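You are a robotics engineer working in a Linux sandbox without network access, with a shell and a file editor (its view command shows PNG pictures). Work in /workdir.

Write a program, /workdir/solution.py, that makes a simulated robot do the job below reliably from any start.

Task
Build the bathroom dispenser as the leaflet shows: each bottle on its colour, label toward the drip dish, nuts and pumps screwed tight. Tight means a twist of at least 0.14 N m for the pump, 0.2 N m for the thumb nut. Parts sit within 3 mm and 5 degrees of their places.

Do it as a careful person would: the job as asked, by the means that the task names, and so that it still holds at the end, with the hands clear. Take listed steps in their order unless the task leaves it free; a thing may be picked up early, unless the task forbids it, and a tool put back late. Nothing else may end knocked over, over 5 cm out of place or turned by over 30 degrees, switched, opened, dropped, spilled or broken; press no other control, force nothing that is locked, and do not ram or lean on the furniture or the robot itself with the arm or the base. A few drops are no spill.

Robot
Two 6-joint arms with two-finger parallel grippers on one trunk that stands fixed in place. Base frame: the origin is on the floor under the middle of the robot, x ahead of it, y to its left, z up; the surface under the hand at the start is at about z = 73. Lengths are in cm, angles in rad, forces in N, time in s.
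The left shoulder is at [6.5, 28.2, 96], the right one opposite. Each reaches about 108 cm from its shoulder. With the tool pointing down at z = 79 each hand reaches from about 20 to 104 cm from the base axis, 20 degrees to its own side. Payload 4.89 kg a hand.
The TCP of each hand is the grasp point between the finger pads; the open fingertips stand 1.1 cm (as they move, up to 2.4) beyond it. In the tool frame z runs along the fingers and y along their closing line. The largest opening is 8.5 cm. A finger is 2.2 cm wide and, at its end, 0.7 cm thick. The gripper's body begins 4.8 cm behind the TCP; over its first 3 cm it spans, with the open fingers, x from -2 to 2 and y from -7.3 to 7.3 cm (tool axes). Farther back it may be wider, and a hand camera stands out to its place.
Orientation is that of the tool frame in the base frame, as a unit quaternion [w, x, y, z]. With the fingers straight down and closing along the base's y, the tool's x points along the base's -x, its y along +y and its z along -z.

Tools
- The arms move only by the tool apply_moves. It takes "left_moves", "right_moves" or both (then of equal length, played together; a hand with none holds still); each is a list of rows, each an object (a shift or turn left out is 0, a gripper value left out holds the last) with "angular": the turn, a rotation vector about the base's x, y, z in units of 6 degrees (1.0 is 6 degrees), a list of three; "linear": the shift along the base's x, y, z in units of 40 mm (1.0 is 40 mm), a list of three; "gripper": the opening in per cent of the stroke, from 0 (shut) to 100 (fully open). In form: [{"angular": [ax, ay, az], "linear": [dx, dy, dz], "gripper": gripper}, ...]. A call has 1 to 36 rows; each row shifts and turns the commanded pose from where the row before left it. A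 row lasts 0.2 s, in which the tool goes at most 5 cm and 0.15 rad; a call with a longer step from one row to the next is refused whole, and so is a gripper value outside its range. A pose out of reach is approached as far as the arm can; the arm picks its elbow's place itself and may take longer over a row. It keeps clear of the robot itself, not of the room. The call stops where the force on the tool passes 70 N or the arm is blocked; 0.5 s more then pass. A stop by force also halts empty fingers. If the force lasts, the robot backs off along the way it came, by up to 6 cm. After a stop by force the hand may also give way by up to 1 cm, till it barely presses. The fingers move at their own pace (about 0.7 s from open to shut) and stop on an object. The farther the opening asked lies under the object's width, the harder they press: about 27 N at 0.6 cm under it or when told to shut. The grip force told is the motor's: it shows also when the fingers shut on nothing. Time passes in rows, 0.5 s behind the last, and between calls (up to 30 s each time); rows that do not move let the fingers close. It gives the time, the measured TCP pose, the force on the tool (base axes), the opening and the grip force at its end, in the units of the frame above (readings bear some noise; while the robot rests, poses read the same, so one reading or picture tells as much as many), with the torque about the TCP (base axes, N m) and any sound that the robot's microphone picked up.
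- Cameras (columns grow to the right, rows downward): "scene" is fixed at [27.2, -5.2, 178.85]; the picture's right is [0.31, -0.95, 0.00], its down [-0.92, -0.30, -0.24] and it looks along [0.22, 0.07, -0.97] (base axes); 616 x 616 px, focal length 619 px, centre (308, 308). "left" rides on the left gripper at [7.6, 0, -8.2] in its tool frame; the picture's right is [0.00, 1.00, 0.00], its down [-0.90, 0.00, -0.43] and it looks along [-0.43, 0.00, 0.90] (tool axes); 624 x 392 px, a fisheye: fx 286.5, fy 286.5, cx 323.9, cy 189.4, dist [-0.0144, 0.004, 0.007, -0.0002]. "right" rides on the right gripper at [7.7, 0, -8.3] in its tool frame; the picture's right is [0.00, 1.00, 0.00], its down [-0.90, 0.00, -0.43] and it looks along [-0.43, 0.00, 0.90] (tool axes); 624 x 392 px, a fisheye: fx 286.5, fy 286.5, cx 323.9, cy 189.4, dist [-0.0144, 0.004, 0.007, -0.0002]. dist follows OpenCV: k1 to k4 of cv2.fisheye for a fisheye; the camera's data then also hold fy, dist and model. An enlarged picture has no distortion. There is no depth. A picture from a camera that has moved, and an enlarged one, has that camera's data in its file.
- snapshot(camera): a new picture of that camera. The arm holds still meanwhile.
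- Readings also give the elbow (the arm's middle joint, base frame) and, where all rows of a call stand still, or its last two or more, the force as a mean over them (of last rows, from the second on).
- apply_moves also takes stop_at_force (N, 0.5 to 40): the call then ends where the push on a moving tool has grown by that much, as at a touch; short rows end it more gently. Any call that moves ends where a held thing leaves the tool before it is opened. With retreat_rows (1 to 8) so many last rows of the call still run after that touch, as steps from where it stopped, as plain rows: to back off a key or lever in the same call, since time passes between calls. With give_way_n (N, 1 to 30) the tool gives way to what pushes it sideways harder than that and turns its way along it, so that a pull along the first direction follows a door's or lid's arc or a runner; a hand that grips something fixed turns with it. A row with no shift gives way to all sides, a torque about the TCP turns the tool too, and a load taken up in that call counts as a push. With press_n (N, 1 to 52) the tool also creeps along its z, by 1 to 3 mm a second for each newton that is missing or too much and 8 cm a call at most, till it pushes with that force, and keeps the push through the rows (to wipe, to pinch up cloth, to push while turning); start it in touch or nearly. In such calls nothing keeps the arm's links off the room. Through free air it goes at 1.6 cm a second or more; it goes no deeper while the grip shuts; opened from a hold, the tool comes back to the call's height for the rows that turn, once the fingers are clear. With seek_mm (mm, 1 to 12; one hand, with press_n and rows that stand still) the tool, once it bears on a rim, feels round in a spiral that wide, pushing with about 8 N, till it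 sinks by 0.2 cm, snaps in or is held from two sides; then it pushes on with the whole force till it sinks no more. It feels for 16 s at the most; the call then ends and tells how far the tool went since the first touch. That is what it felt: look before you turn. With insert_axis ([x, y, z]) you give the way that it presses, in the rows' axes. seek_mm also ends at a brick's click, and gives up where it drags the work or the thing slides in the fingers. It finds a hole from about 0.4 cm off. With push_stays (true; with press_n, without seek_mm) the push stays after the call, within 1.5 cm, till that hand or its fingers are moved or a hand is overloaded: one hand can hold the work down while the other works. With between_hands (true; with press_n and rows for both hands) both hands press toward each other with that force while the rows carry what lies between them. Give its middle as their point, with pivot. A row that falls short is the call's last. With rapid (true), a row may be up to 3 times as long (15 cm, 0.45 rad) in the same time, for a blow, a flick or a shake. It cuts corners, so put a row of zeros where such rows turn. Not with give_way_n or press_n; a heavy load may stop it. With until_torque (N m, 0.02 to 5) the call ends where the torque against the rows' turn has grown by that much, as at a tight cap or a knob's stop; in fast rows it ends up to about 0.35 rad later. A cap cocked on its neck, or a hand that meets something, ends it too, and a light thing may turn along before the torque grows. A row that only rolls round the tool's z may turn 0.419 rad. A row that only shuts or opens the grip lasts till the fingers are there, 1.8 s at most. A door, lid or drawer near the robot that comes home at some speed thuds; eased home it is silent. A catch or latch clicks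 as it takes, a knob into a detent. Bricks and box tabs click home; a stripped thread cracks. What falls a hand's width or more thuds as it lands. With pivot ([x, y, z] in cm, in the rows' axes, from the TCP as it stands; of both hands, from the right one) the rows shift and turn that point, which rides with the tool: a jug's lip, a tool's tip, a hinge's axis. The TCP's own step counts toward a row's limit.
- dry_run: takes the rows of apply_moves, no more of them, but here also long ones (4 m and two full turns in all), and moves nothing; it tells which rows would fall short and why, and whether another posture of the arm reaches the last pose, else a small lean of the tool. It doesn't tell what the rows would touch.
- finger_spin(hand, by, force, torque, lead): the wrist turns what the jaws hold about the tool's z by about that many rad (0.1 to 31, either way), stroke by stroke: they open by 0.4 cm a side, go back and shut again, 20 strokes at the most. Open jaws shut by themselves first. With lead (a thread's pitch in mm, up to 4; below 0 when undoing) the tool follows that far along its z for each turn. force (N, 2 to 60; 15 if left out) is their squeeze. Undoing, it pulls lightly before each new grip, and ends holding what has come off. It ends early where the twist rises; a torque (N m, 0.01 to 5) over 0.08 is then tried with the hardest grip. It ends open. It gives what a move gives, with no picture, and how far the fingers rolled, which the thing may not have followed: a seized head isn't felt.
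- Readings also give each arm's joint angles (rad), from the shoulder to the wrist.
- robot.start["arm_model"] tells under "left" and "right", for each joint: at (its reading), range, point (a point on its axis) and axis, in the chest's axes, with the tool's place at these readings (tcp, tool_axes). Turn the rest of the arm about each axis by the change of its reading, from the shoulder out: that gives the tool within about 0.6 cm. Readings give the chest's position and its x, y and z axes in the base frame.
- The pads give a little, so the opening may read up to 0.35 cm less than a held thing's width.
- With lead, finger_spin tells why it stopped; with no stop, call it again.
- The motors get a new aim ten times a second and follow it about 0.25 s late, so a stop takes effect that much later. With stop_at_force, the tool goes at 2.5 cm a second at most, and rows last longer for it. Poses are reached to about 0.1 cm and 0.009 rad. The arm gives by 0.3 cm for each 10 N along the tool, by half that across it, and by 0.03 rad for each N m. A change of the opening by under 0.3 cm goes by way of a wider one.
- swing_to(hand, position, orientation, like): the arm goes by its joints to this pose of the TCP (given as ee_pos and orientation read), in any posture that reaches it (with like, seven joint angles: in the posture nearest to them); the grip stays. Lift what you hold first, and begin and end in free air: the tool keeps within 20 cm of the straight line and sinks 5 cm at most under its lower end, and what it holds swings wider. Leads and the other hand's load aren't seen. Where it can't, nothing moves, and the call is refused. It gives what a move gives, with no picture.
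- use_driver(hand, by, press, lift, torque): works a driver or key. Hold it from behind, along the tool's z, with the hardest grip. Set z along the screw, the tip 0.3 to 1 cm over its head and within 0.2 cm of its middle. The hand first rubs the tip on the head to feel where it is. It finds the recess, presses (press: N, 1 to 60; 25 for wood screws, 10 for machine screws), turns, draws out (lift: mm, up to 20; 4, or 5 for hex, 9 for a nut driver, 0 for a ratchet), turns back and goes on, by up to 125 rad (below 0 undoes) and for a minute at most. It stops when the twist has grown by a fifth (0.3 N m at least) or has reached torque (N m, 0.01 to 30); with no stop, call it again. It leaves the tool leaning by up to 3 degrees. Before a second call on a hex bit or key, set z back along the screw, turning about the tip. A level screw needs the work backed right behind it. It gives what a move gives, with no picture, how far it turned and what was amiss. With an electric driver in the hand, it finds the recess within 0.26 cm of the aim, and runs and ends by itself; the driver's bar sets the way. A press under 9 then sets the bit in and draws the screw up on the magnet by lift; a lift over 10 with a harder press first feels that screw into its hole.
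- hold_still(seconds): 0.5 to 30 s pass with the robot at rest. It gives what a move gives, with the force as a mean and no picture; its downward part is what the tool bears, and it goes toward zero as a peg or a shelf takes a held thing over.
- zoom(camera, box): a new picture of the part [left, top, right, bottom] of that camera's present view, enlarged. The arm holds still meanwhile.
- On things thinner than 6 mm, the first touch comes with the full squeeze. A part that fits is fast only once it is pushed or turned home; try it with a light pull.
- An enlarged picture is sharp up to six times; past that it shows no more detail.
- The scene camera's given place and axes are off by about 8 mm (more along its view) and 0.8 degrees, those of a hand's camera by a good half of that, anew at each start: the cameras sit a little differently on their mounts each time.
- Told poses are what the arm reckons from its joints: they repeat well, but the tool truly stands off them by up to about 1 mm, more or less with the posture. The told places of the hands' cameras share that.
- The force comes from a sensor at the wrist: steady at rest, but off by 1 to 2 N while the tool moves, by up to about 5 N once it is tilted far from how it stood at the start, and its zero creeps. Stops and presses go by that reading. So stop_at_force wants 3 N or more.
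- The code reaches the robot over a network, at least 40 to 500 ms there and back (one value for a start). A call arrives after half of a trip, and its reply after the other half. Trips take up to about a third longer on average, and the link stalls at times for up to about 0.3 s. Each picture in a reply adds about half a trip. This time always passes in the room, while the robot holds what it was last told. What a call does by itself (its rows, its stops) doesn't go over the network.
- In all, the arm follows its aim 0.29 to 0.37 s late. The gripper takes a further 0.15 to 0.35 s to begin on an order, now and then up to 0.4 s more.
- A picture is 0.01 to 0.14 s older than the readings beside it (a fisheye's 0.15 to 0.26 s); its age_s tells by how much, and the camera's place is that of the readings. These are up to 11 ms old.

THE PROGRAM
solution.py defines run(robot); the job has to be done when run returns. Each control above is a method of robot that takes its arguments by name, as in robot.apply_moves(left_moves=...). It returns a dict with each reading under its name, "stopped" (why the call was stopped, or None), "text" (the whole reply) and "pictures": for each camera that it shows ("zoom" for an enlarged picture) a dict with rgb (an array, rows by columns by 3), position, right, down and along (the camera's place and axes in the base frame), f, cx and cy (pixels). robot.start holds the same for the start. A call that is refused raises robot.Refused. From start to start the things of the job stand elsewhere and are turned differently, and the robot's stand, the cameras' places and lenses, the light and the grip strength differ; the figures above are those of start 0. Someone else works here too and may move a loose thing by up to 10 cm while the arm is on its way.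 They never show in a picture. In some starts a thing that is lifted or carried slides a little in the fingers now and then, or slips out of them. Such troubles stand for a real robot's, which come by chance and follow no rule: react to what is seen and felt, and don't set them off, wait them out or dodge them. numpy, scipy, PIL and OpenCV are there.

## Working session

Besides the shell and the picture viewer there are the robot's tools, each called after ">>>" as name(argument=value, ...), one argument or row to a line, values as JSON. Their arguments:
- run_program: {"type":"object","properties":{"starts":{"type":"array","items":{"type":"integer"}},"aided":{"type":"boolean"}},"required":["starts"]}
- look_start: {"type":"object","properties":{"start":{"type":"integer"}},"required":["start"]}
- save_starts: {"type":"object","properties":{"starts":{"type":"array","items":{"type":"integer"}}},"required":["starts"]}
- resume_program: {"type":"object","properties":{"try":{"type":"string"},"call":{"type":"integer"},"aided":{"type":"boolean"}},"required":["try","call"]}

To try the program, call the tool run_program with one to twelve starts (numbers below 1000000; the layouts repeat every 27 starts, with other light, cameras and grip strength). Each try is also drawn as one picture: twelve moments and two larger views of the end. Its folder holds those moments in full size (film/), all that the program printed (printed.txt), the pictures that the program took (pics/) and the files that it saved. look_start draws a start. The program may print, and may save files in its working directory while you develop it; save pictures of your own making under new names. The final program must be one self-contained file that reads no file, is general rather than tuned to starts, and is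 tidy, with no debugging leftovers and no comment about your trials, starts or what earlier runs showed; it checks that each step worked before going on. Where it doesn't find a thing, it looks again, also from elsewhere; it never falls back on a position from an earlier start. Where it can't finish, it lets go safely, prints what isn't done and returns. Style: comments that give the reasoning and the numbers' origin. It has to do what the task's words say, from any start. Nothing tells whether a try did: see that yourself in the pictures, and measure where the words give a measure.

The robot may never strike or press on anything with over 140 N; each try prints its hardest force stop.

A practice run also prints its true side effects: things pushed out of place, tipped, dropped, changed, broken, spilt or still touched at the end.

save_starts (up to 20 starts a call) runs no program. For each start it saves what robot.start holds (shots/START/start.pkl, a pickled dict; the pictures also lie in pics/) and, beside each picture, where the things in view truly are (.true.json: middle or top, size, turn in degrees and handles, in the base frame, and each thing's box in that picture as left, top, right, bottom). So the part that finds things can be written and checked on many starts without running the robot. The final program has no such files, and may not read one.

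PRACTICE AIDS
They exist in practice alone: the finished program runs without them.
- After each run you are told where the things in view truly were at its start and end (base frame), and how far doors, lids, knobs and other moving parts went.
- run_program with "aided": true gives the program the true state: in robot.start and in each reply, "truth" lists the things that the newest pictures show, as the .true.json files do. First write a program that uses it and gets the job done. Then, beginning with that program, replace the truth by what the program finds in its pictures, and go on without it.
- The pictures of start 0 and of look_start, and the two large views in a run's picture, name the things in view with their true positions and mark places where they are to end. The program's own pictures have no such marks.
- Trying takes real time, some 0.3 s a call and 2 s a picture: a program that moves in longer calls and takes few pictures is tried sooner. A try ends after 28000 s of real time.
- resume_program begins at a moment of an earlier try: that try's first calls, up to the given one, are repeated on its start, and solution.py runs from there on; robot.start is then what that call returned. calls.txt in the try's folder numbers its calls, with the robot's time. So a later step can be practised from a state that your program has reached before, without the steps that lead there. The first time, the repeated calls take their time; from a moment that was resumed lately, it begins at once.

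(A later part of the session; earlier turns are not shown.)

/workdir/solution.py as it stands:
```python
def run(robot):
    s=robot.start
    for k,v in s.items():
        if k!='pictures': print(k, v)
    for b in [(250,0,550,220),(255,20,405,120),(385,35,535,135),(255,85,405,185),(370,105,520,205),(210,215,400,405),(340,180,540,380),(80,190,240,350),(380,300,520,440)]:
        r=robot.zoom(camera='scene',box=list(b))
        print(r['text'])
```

View /workdir/dev/m0.png

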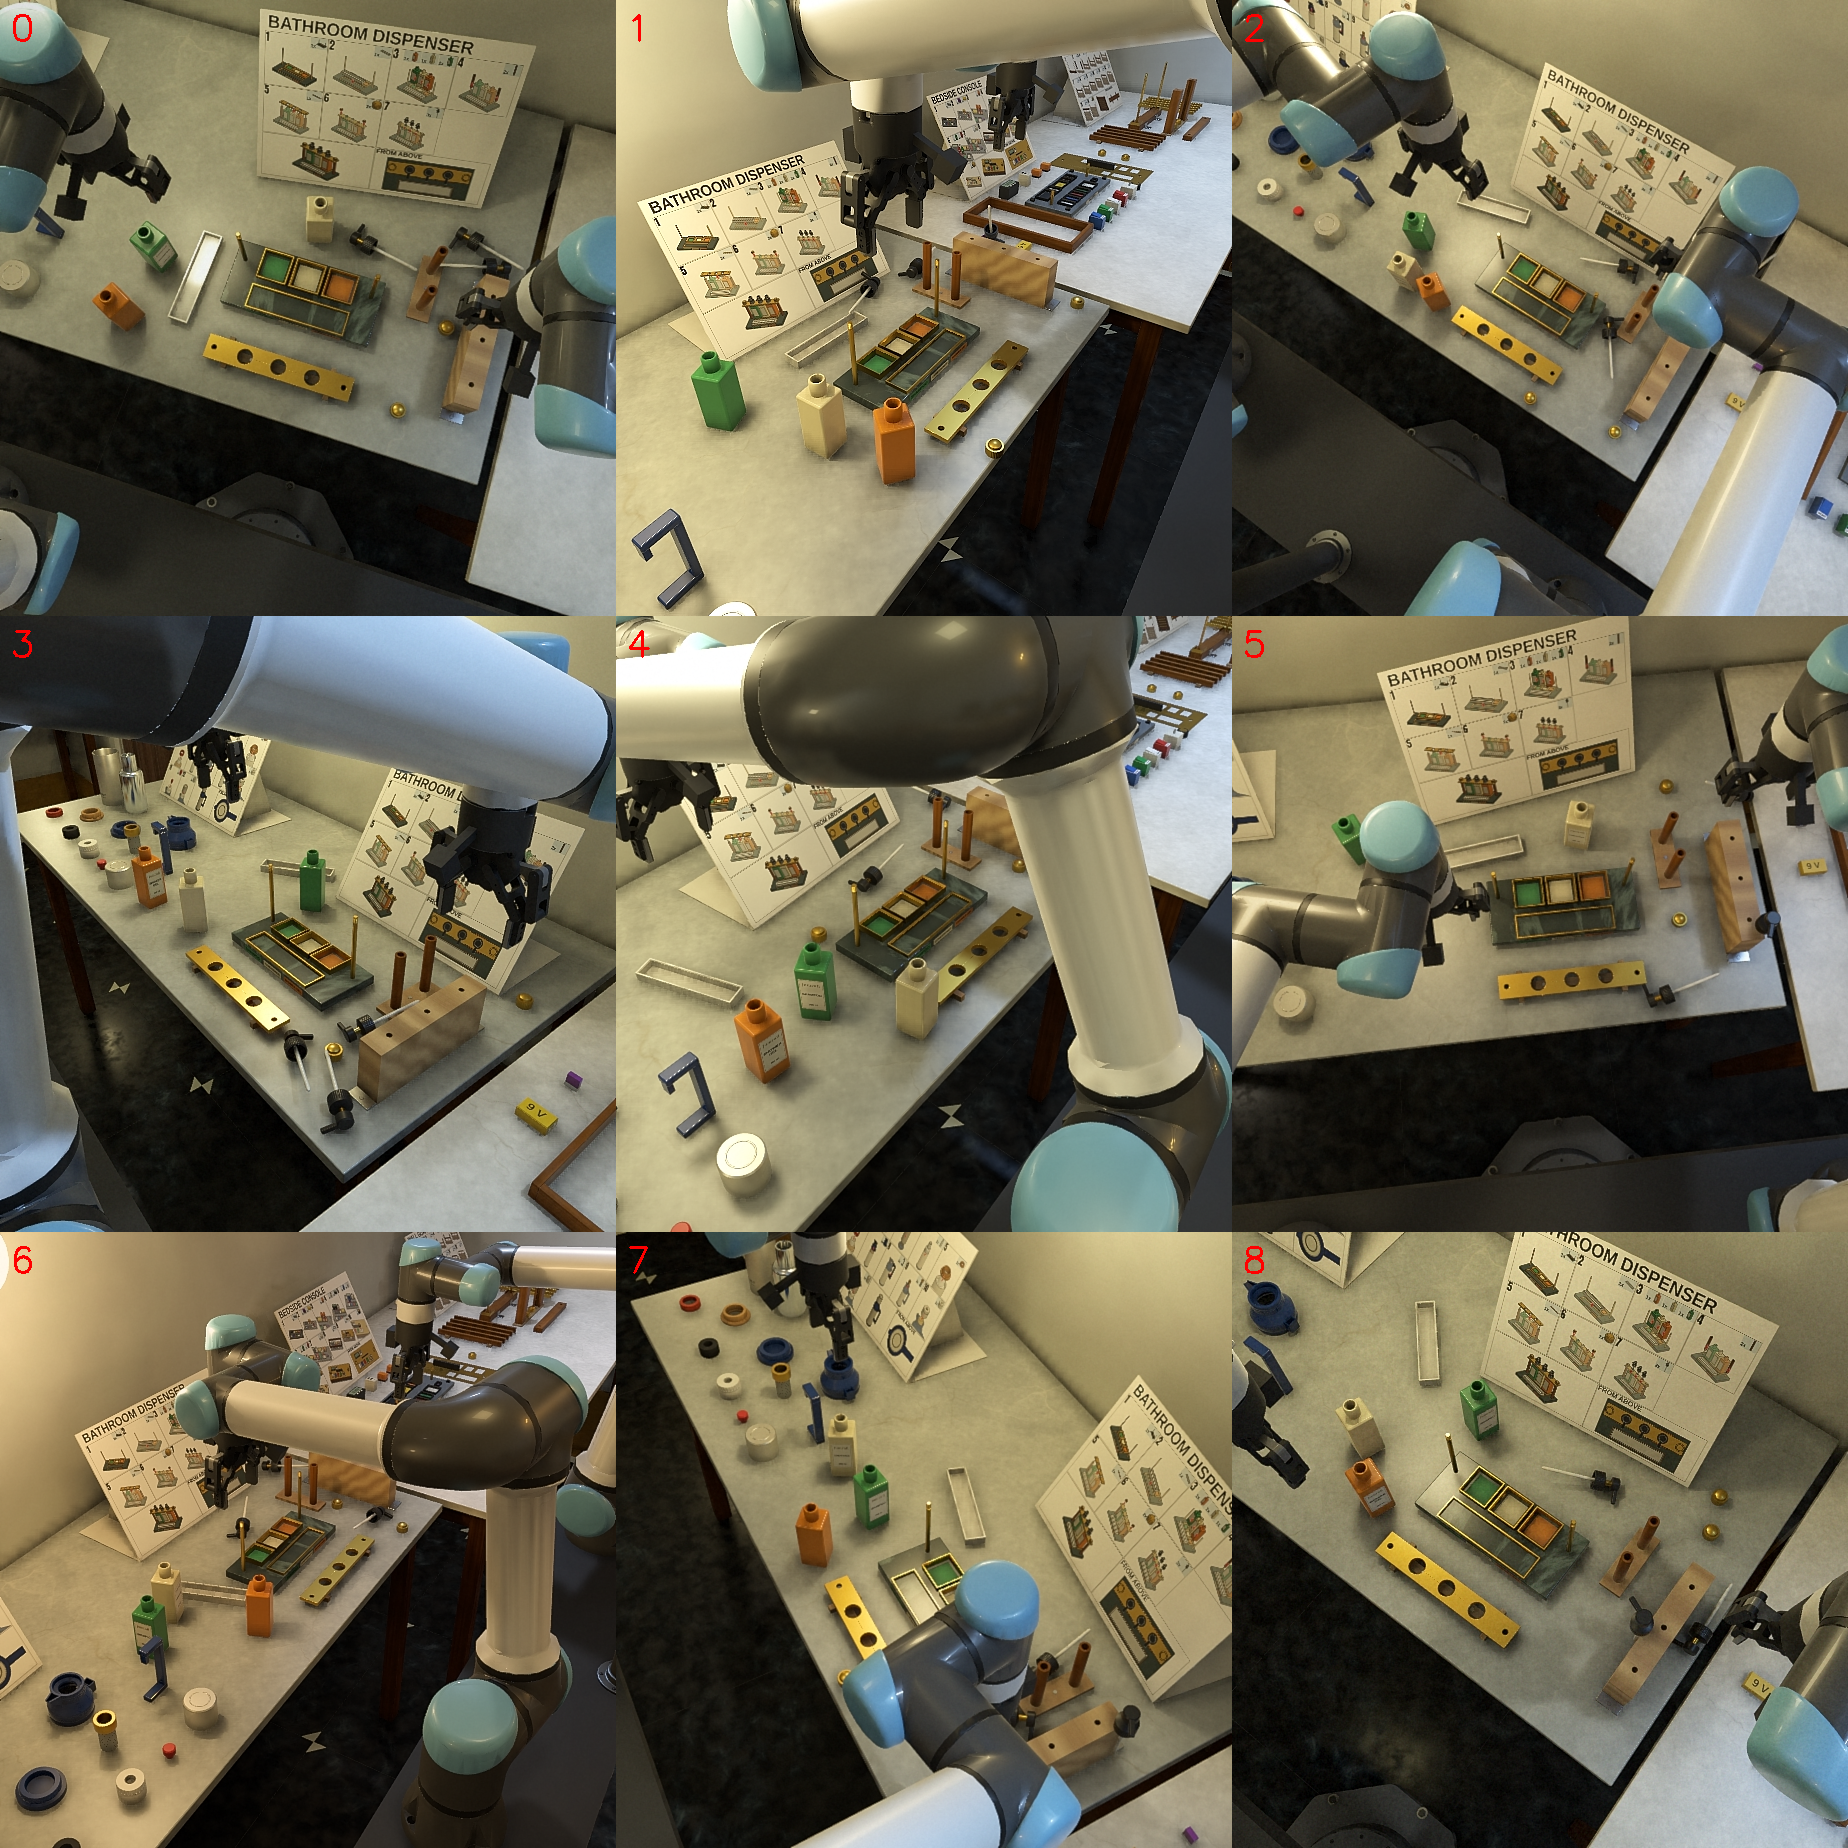

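View /workdir/dev/m1.png

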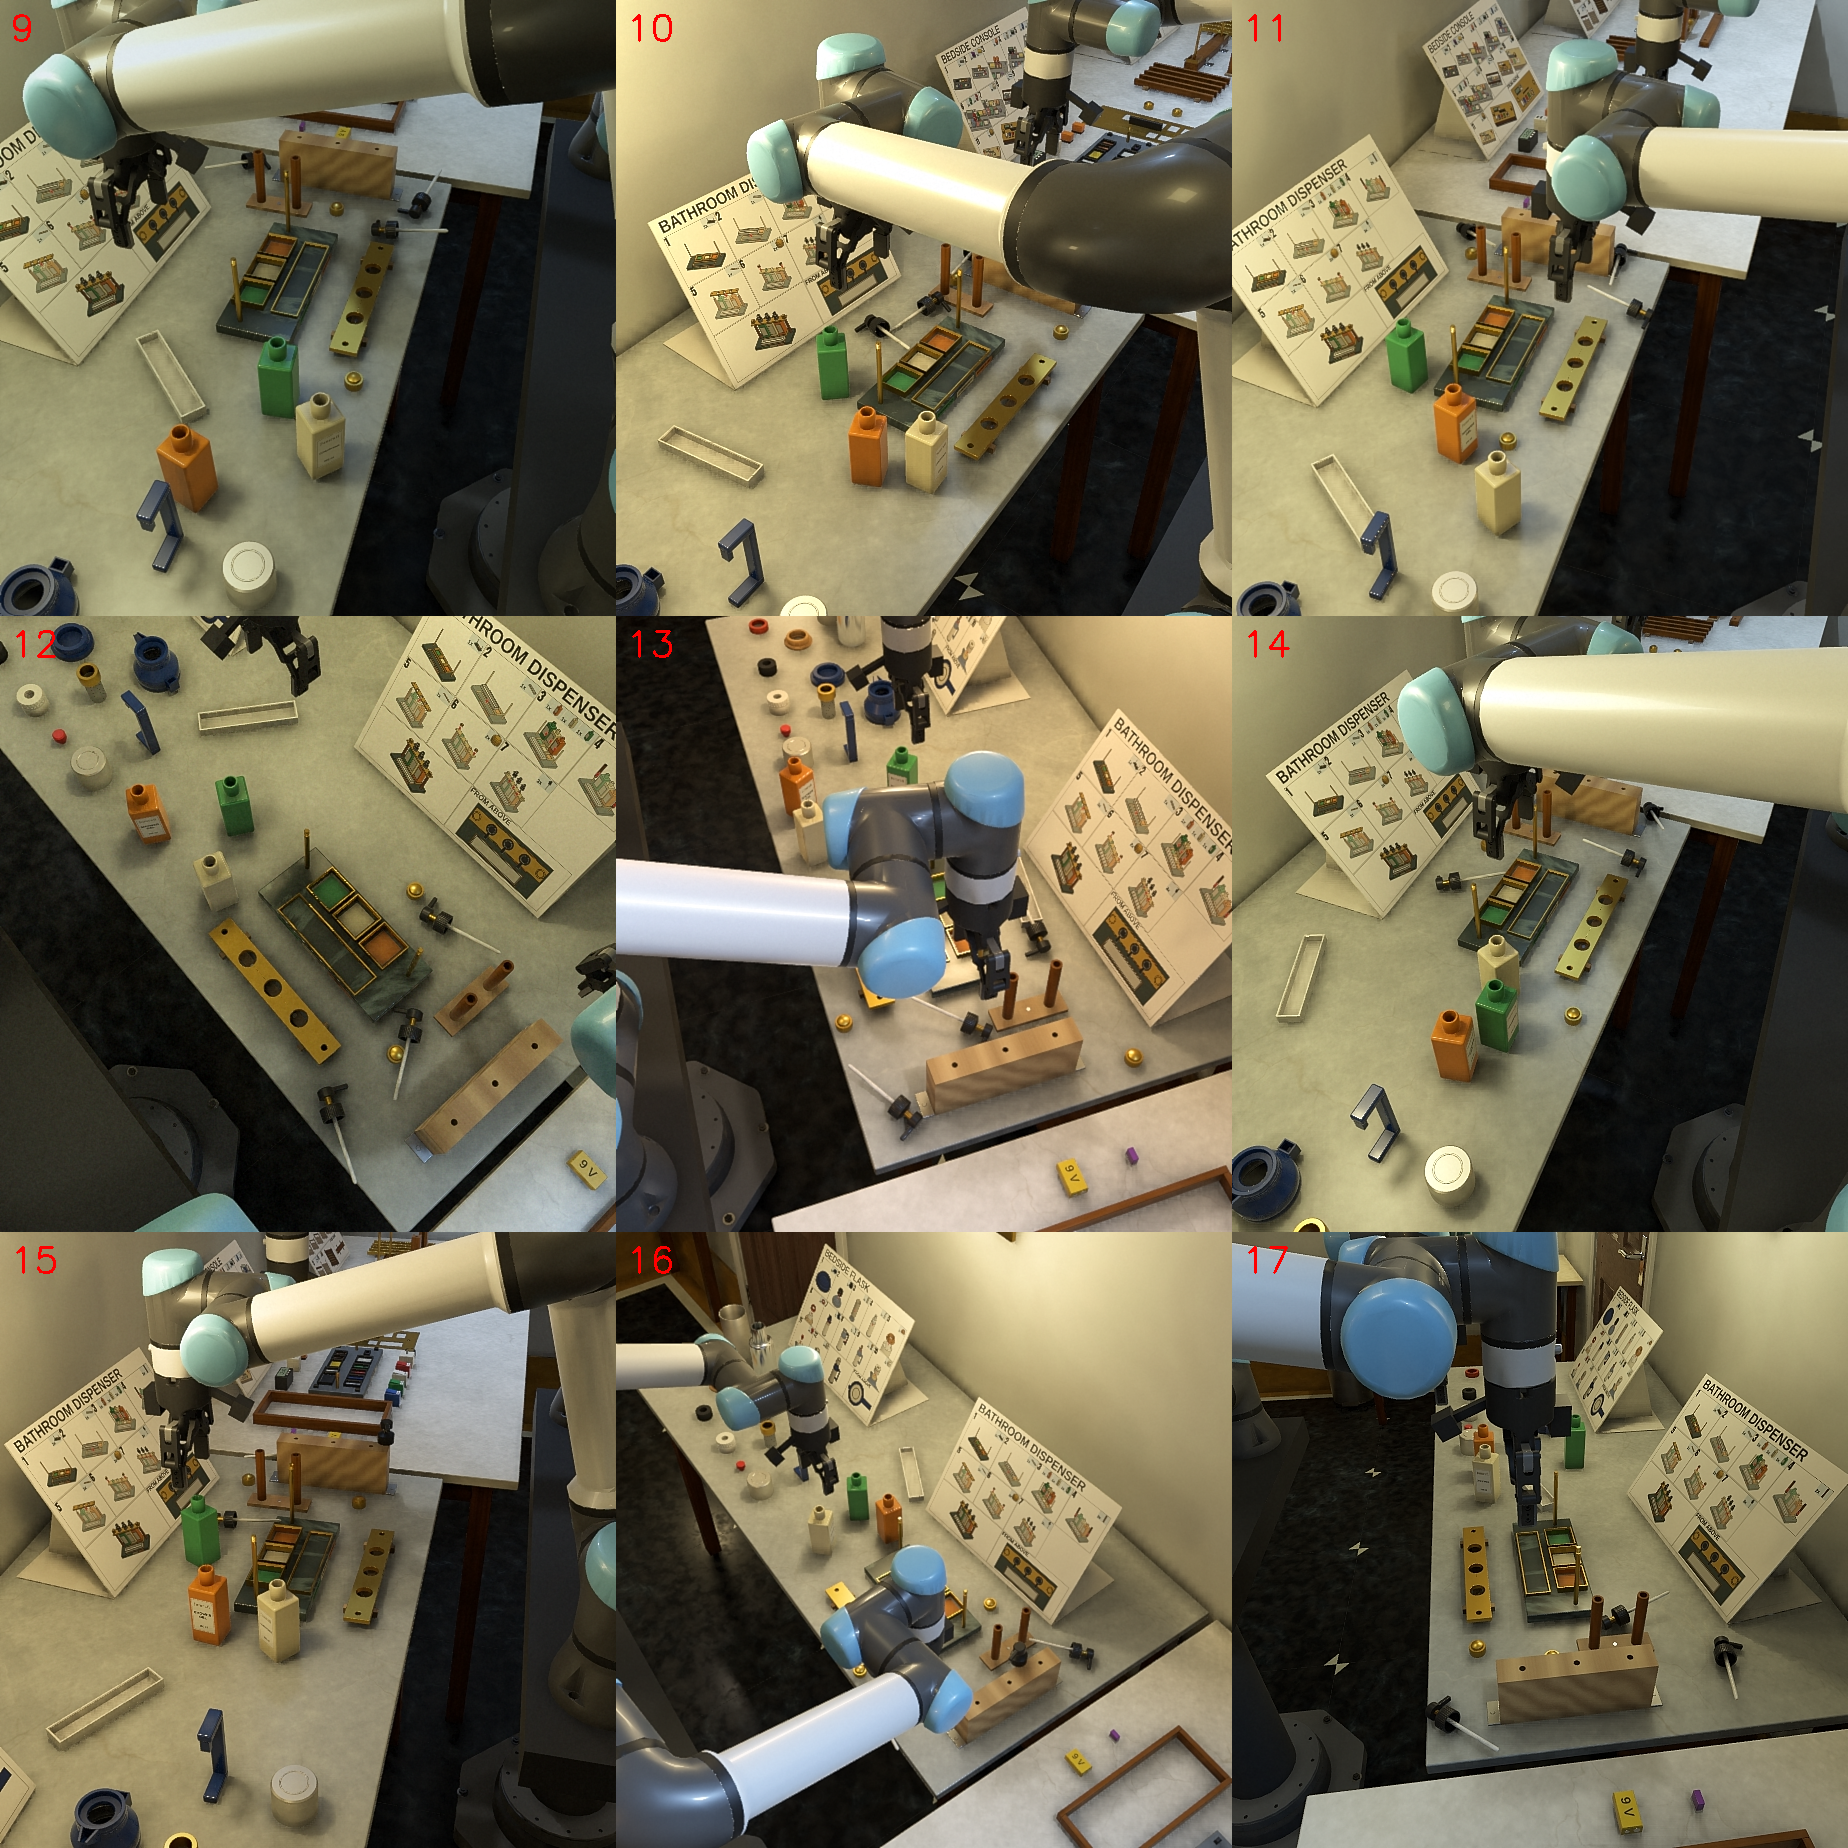

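View /workdir/dev/m2.png

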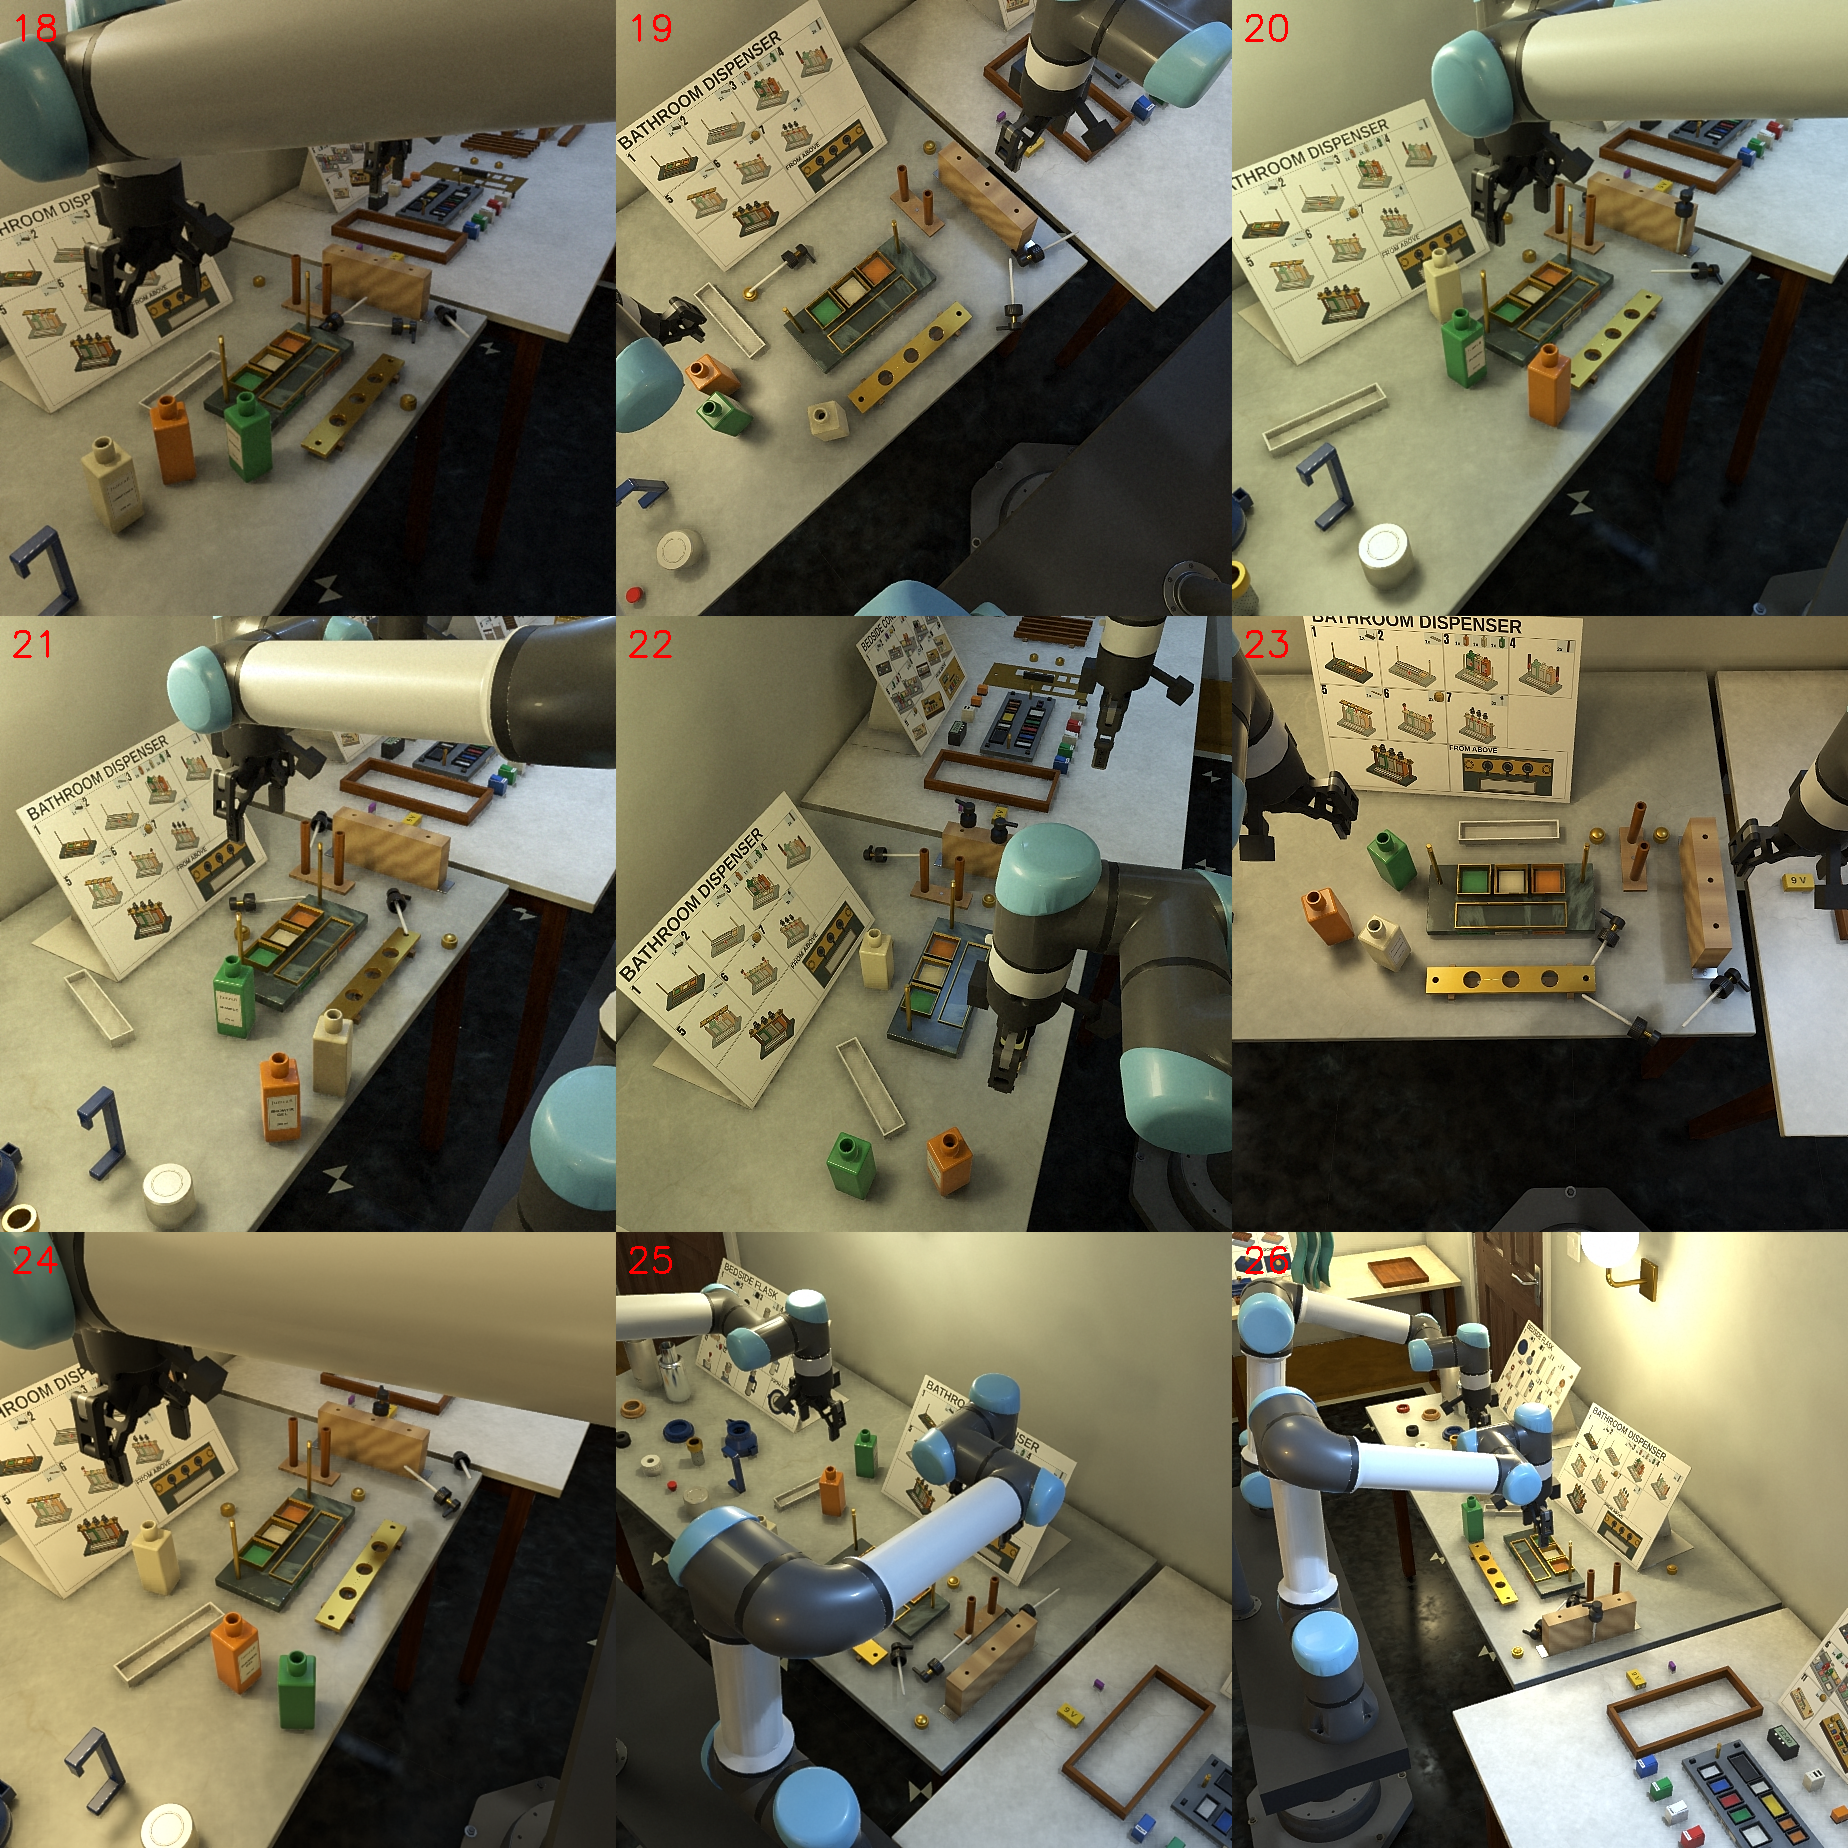

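```bash
cd /workdir; cat > dev/lib0.py <<'E'
import numpy as np, time, pickle, os
from scipy.spatial.transform import Rotation as Rot
def qR(q): return Rot.from_quat([q[1],q[2],q[3],q[0]]).as_matrix()
def Rq(R):
    q=Rot.from_matrix(R).as_quat(); return [float(q[3]),float(q[0]),float(q[1]),float(q[2])]
def rv(v): return Rot.from_rotvec(v).as_matrix()
def Rz(d): return rv([0,0,np.radians(d)])
def Ry(d): return rv([0,np.radians(d),0])
def Rx(d): return rv([np.radians(d),0,0])
DOWN=np.diag([-1.,1,-1])
class H:
    def __init__(s,robot): s.r=robot; s.last=robot.start
    def pose(s,h): return np.array(s.last[h+'_ee_pos']),qR(s.last[h+'_orientation'])
    def rows(s,h,p,R,g=None,step=4.5,n=None):
        p0,R0=s.pose(h); R=R0 if R is None else R
        d=np.array(p,float)-p0; w=Rot.from_matrix(R@R0.T).as_rotvec()
        n=n or max(1,int(np.ceil(max(np.linalg.norm(d)/step,np.linalg.norm(w)/0.14))))
        row={'linear':list(map(float,d/n/4)),'angular':list(map(float,np.degrees(w)/n/6))}
        if g is not None: row['gripper']=float(g)
        return [dict(row) for _ in range(n)]
    def do(s,name,**k):
        t=time.time(); r=getattr(s.r,name)(**k)
        if 'left_ee_pos' in r: s.last=r
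        s.dt=time.time()-t
        return r
    def go(s,h,p,R=None,g=None,step=4.5,n=None,**k):
        rows=s.rows(h,p,R,g,step,n)
        r=s.do('apply_moves',**{h+'_moves':rows},**k)
        s.say(h,'go')
        return r
    def grip(s,h,g):
        r=s.do('apply_moves',**{h+'_moves':[{'gripper':float(g)}]}); s.say(h,'grip'); return r
    def say(s,h,t=''):
        r=s.last
        print(t,h,r['clock'],r[h+'_ee_pos'],r[h+'_orientation'],'F',r[h+'_contact_force'],'T',r[h+'_torque'],'op',r[h+'_opening'],r[h+'_grip_force'],'stop',r['stopped'],'dt %.1f'%s.dt)
    def zoom(s,c,box): return s.do('zoom',camera=c,box=list(box))
    def snap(s,c): return s.do('snapshot',camera=c)
def campose(c,look,yaw,pitch=0):
    "tool pose that has the camera at distance look above; tool yawed, pitched"
    pass
E
cat > dev/e1.py <<'E'
def run(robot):
    print(os.getcwd(), os.listdir('.'), os.path.exists('/workdir/dev'), os.cpu_count())
    h=H(robot)
    print(robot.start['pictures']['left'].keys())
    r=h.go('left',[58,6,100],DOWN)
    print(r['text']); print(r.keys()); print({k:v['rgb'].shape for k,v in r['pictures'].items()})
    r=h.zoom('left',[170,0,480,250]); print(r['text'],h.dt,{k:(v if k!='rgb' else v.shape) for k,v in r['pictures']['zoom'].items()}, r.keys())
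    r=h.snap('left'); print(r['text'],h.dt)
    r=h.do('hold_still',seconds=0.5); print(r['text'],h.dt)
    r=h.do('swing_to',hand='left',position=[60,10,100],orientation=Rq(Rz(90)@DOWN)); print(r['text'],h.dt)
    r=h.do('dry_run',left_moves=h.rows('left',[130,0,80],DOWN)); print(r,h.dt)
    # right looks at left's gripper from the side
    h.go('left',[60,10,110],DOWN)
    h.go('right',[60,-14,112],Rz(90)@Ry(-65)@DOWN)
    h.zoom('right',[174,40,474,340])
    h.go('left',[60,10,110],Rz(90)@DOWN)
    h.zoom('right',[174,40,474,340])
    h.grip('left',40)
    h.zoom('right',[174,40,474,340])
    h.grip('left',0)
    h.zoom('right',[174,40,474,340])
E
cat dev/lib0.py dev/e1.py > solution.py
```

```text
(no output)
```

>>> run_program(
  starts=[0],
)

```text
start 0: the program ran to its end; ended at 21 s after 15 calls; force stops 0; side effects: none; picture: runs/004_start0/film.png
truly, at the start (base frame, cm): shampoo bottle middle [54.9, 32.6, 79.4], turned -21.0 degrees; conditioner bottle middle [68.4, 6.9, 79.4], turned 16.0 degrees; shower gel bottle middle [43.1, 34.4, 79.4], turned -117.0 degrees; teak sleeve middle [60.0, -14.5, 79.0], turned 90.0 degrees; teak sleeve middle [66.9, -14.5, 79.0], turned 90.0 degrees; drip dish middle [53.1, 25.1, 73.9], turned 178.0 degrees; lock bar middle [42.0, 6.0, 74.6], turned -90.0 degrees; thumb nut middle [41.3, -15.5, 74.0], turned -67.0 degrees; thumb nut middle [57.6, -19.7, 74.0], turned 17.0 degrees; pump middle [68.8, -21.5, 74.4], turned 16.0 degrees; pump middle [72.5, -23.2, 75.1], turned 113.0 degrees; pump middle [67.9, -5.8, 75.1], turned -148.0 degrees; flask handle middle [53.5, 53.8, 78.8], turned -90.0 degrees; block battery middle [58.5, -41.5, 73.9], turned -90.0 degrees; fuse middle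 [67.5, -41.5, 74.1], turned -90.0 degrees; dispenser base middle [56.0, 6.0, 80.2], turned -90.0 degrees
truly, at the end (base frame, cm): shampoo bottle middle [54.9, 32.6, 79.4], turned -21.0 degrees; conditioner bottle middle [68.4, 6.9, 79.4], turned 16.0 degrees; shower gel bottle middle [43.1, 34.4, 79.4], turned -117.0 degrees; teak sleeve middle [60.0, -14.5, 79.0], turned 90.0 degrees; teak sleeve middle [66.9, -14.5, 79.0], turned 90.0 degrees; drip dish middle [53.1, 25.1, 73.9], turned 178.0 degrees; lock bar middle [42.0, 6.0, 74.6], turned -90.0 degrees; thumb nut middle [41.3, -15.5, 74.0], turned -67.0 degrees; thumb nut middle [57.6, -19.7, 74.0], turned 17.0 degrees; pump middle [68.8, -21.5, 74.4], turned 16.0 degrees; pump middle [72.5, -23.2, 75.1], turned 113.0 degrees; pump middle [67.9, -5.8, 75.1], turned -148.0 degrees; dispenser base middle [56.0, 6.0, 80.2], turned -90.0 degrees; leaflet middle [87.9, 1.9, 86.3], turned -82.0 degrees
.07, -0.04, -0.01]
left_opening: 8.53
left_grip_force: 0.0
left_joint angles: [0.391, 0.344, 0.0, 1.531, 1.874, 1.571, 0.391]
left_elbow: [18.99, 35.9, 136.0]
right_ee_pos: [51.18, -22.88, 103.21]
right_orientation: [-0.001, 0.0, 1.0, 0.0]
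right_contact_force: [0.0, -0.1, 0.4]
right_mean force: [-0.11, -0.07, 0.3]
right_torque: [0.01, 0.0, -0.01]
right_opening: 8.53
right_grip_force: 0.0
right_joint angles: [0.124, -0.009, 0.0, 1.866, 1.855, 1.571, 0.126]
right_elbow: [5.49, -41.42, 138.51]
chest position: [-0.01, 0.01, 96.0]
chest axes: [[1.0, 0.0, 0.0], [0.0, 1.0, 0.0], [0.0, 0.0, 1.0]] 0.5644702911376953
clock: 7.7
left_ee_pos: [59.97, 9.97, 99.97]
left_orientation: [-0.001, -0.707, 0.707, -0.001]
left_contact_force: [-0.7, -0.1, -0.3]
left_torque: [-0.01, -0.1, 0.01]
left_opening: 8.53
left_grip_force: 0.1
left_joint angles: [0.319, 0.335, 0.0, 1.546, 1.881, 1.567, 1.89]
left_elbow: [18.99, 36.9, 136.08]
right_ee_pos: [51.18, -22.88, 103.21]
right_orientation: [-0.001, 0.001, 1.0, -0.001]
right_contact_force: [0.2, -0.2, 0.1]
right_torque: [0.03, 0.03, -0.01]
right_opening: 8.53
right_grip_force: 0.0
right_joint angles: [0.124, -0.009, 0.0, 1.866, 1.855, 1.571, 0.126]
right_elbow: [5.49, -41.42, 138.51]
chest position: [-0.01, 0.01, 96.0]
chest axes: [[1.0, 0.0, 0.0], [0.0, 1.0, 0.0], [0.0, 0.0, 1.0]] 1.6803662776947021
{'stopped': None, 'text': 'left hand would fall short: row 8, 9, 10, 11, 12, 13, 14, 15, 16, 17 (row 8: joint 3 at its end (1 is at the shoulder); short by 4.3 cm and 0.087 rad; no clear posture reaches the last pose from here)', 'left hand would fall short': 'row 8, 9, 10, 11, 12, 13, 14, 15, 16, 17 (row 8: joint 3 at its end (1 is at the shoulder); short by 4.3 cm and 0.087 rad; no clear posture reaches the last pose from here)', 'pictures': {}} 0.742363691329956
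go left 10.9 [59.97, 9.98, 110.07] [0.001, 0.0, 1.0, 0.002] F [-0.2, -0.6, 0.0] T [0.07, -0.01, -0.01] op 8.53 0.0 stop None dt 1.6
go right 14.4 [59.98, -14.07, 112.14] [-0.381, 0.598, -0.595, -0.379] F [1.3, -0.5, -1.3] T [0.16, 0.18, 0.2] op 8.53 0.0 stop None dt 1.8
go left 17.6 [59.96, 9.97, 109.97] [0.001, -0.707, 0.707, -0.002] F [0.0, -0.4, -0.9] T [0.06, 0.01, 0.0] op 8.53 0.1 stop None dt 1.7
grip left 19.3 [59.96, 9.97, 109.98] [0.001, -0.706, 0.708, -0.002] F [-0.1, -0.4, -0.7] T [0.06, -0.01, 0.0] op 3.44 0.1 stop None dt 0.8
grip left 20.9 [59.96, 9.97, 109.98] [0.001, -0.706, 0.708, -0.002] F [-0.1, -0.4, -0.6] T [0.05, -0.01, 0.0] op 0.0 19.4 stop None dt 1.2
```

```bash
cd /workdir; cat runs/002*/printed.txt; ls runs/002*/pics runs/002*
```

```text
cat: 'runs/002*/printed.txt': No such file or directory
ls: cannot access 'runs/002*/pics': No such file or directory
ls: cannot access 'runs/002*': No such file or directory
```

```bash
cd /workdir; ls runs; grep -v -E '^(left_|right_|chest|clock)' runs/004*/printed.txt | cut -c1-900; ls runs/004*/pics; cat runs/004*/calls.txt
```

```text
001_start0
004_start0
/workdir/runs/004_start0 ['.link', 'solution.py', 'printed.txt', 'pics'] True 2
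dict_keys(['position', 'right', 'down', 'along', 'f', 'cx', 'cy', 'fy', 'dist', 'model', 'age_s', 'rgb'])
go left 2.9 [57.99, 6.07, 100.07] [0.0, 0.0, 1.0, 0.0] F [0.0, -0.7, -0.1] T [0.09, -0.01, 0.01] op 8.53 0.1 stop None dt 1.5
left joints allow a turn about the tool's z of: [3.316, -2.618]
dict_keys(['stopped', 'text', 'clock', 'left_ee_pos', 'left_orientation', 'left_contact_force', 'left_torque', 'left_opening', 'left_grip_force', 'left_joint angles', 'left_elbow', 'right_ee_pos', 'right_orientation', 'right_contact_force', 'right_torque', 'right_opening', 'right_grip_force', 'right_joint angles', 'right_elbow', "left joints allow a turn about the tool's z of", 'chest position', 'chest axes', 'pictures'])
{}
1.48 times; it has an f, cx and cy of its own 1.4308335781097412 {'position': array([ 50.3 ,   6.17, 108.27]), 'right': array([-1.e-04,  1.e+00, -4.e-04]), 'down': array([9.028e-01, 3.000e-04, 4.300e-01]), 'along': array([ 4.300e-01, -3.000e-04, -9.028e-01]), 'f': 424.8, 'cx': 309.1, 'cy': 451.6, 'age_s': 0.232, 'rgb': (624, 624, 3)} dict_keys(['stopped', 'text', '1.48 times; it has an f, cx and cy of its own', 'pictures'])
taken 1.1009209156036377
{'stopped': None, 'text': 'left hand would fall short: row 8, 9, 10, 11, 12, 13, 14, 15, 16, 17 (row 8: joint 3 at its end (1 is at the shoulder); short by 4.3 cm and 0.087 rad; no clear posture reaches the last pose from here)', 'left hand would fall short': 'row 8, 9, 10, 11, 12, 13, 14, 15, 16, 17 (row 8: joint 3 at its end (1 is at the shoulder); short by 4.3 cm and 0.087 rad; no clear posture reaches the last pose from here)', 'pictures': {}} 0.742363691329956
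go left 10.9 [59.97, 9.98, 110.07] [0.001, 0.0, 1.0, 0.002] F [-0.2, -0.6, 0.0] T [0.07, -0.01, -0.01] op 8.53 0.0 stop None dt 1.6
go right 14.4 [59.98, -14.07, 112.14] [-0.381, 0.598, -0.595, -0.379] F [1.3, -0.5, -1.3] T [0.16, 0.18, 0.2] op 8.53 0.0 stop None dt 1.8
go left 17.6 [59.96, 9.97, 109.97] [0.001, -0.707, 0.707, -0.002] F [0.0, -0.4, -0.9] T [0.06, 0.01, 0.0] op 8.53 0.1 stop None dt 1.7
grip left 19.3 [59.96, 9.97, 109.98] [0.001, -0.706, 0.708, -0.002] F [-0.1, -0.4, -0.7] T [0.06, -0.01, 0.0] op 3.44 0.1 stop None dt 0.8
grip left 20.9 [59.96, 9.97, 109.98] [0.001, -0.706, 0.708, -0.002] F [-0.1, -0.4, -0.6] T [0.05, -0.01, 0.0] op 0.0 19.4 stop None dt 1.2
000_left.json
000_left.png
000_right.json
000_right.png
000_scene.json
000_scene.png
002_zoom.json
002_zoom.png
003_left.json
003_left.png
011_zoom.json
011_zoom.png
013_zoom.json
013_zoom.png
015_zoom.json
015_zoom.png
018_zoom.json
018_zoom.png
1 2.9 s apply_moves
2 2.9 s zoom
3 3.0 s snapshot
4 4.2 s hold_still
5 7.7 s swing_to
6 7.7 s dry_run
7 10.9 s apply_moves
8 14.4 s apply_moves
9 14.5 s zoom
10 17.6 s apply_moves
11 17.7 s zoom
12 19.3 s apply_moves
13 19.4 s zoom
14 20.9 s apply_moves
15 21.0 s zoom
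```

```bash
cd /workdir; cat > dev/mont.py <<'E'
import sys,cv2,numpy as np
out=sys.argv[1]; cols=int(sys.argv[2]); sc=float(sys.argv[3]); fs=sys.argv[4:]
ims=[]
for f in fs:
    m=cv2.imread(f); m=cv2.resize(m,None,fx=sc,fy=sc,interpolation=cv2.INTER_AREA) if sc!=1 else m
    cv2.putText(m,f.split('/')[-1][:-4],(4,16),0,0.55,(0,0,255),2); ims.append(m)
H=max(m.shape[0] for m in ims); W=max(m.shape[1] for m in ims)
rows=(len(ims)+cols-1)//cols
o=np.zeros((rows*H,cols*W,3),np.uint8)
for i,m in enumerate(ims): o[i//cols*H:i//cols*H+m.shape[0],i%cols*W:i%cols*W+m.shape[1]]=m
cv2.imwrite(out,o)
E
P=runs/004_start0/pics; python3 dev/mont.py dev/v.png 3 1 $P/002_zoom.png $P/003_left.png $P/011_zoom.png $P/013_zoom.png $P/015_zoom.png $P/018_zoom.png; cat $P/01*.json
```

```text
{"position": [59.99, -24.87, 108.63], "right": [-1.0, -0.0016, -0.0056], "down": [-0.0056, -0.0079, 1.0], "along": [-0.0016, 1.0, 0.0079], "f": 478.4, "cx": 311.5, "cy": 310.2, "age_s": 0.218}{"position": [59.97, -24.87, 108.61], "right": [-1.0, -0.0013, -0.0039], "down": [-0.0039, -0.0078, 1.0], "along": [-0.0014, 1.0, 0.0078], "f": 478.4, "cx": 311.5, "cy": 310.2, "age_s": 0.24}{"position": [59.97, -24.88, 108.61], "right": [-1.0, -0.0013, -0.0039], "down": [-0.0039, -0.0078, 1.0], "along": [-0.0013, 1.0, 0.0078], "f": 478.4, "cx": 311.5, "cy": 310.2, "age_s": 0.227}{"position": [59.97, -24.88, 108.61], "right": [-1.0, -0.0013, -0.0039], "down": [-0.0039, -0.0078, 1.0], "along": [-0.0014, 1.0, 0.0078], "f": 478.4, "cx": 311.5, "cy": 310.2, "age_s": 0.236}
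```

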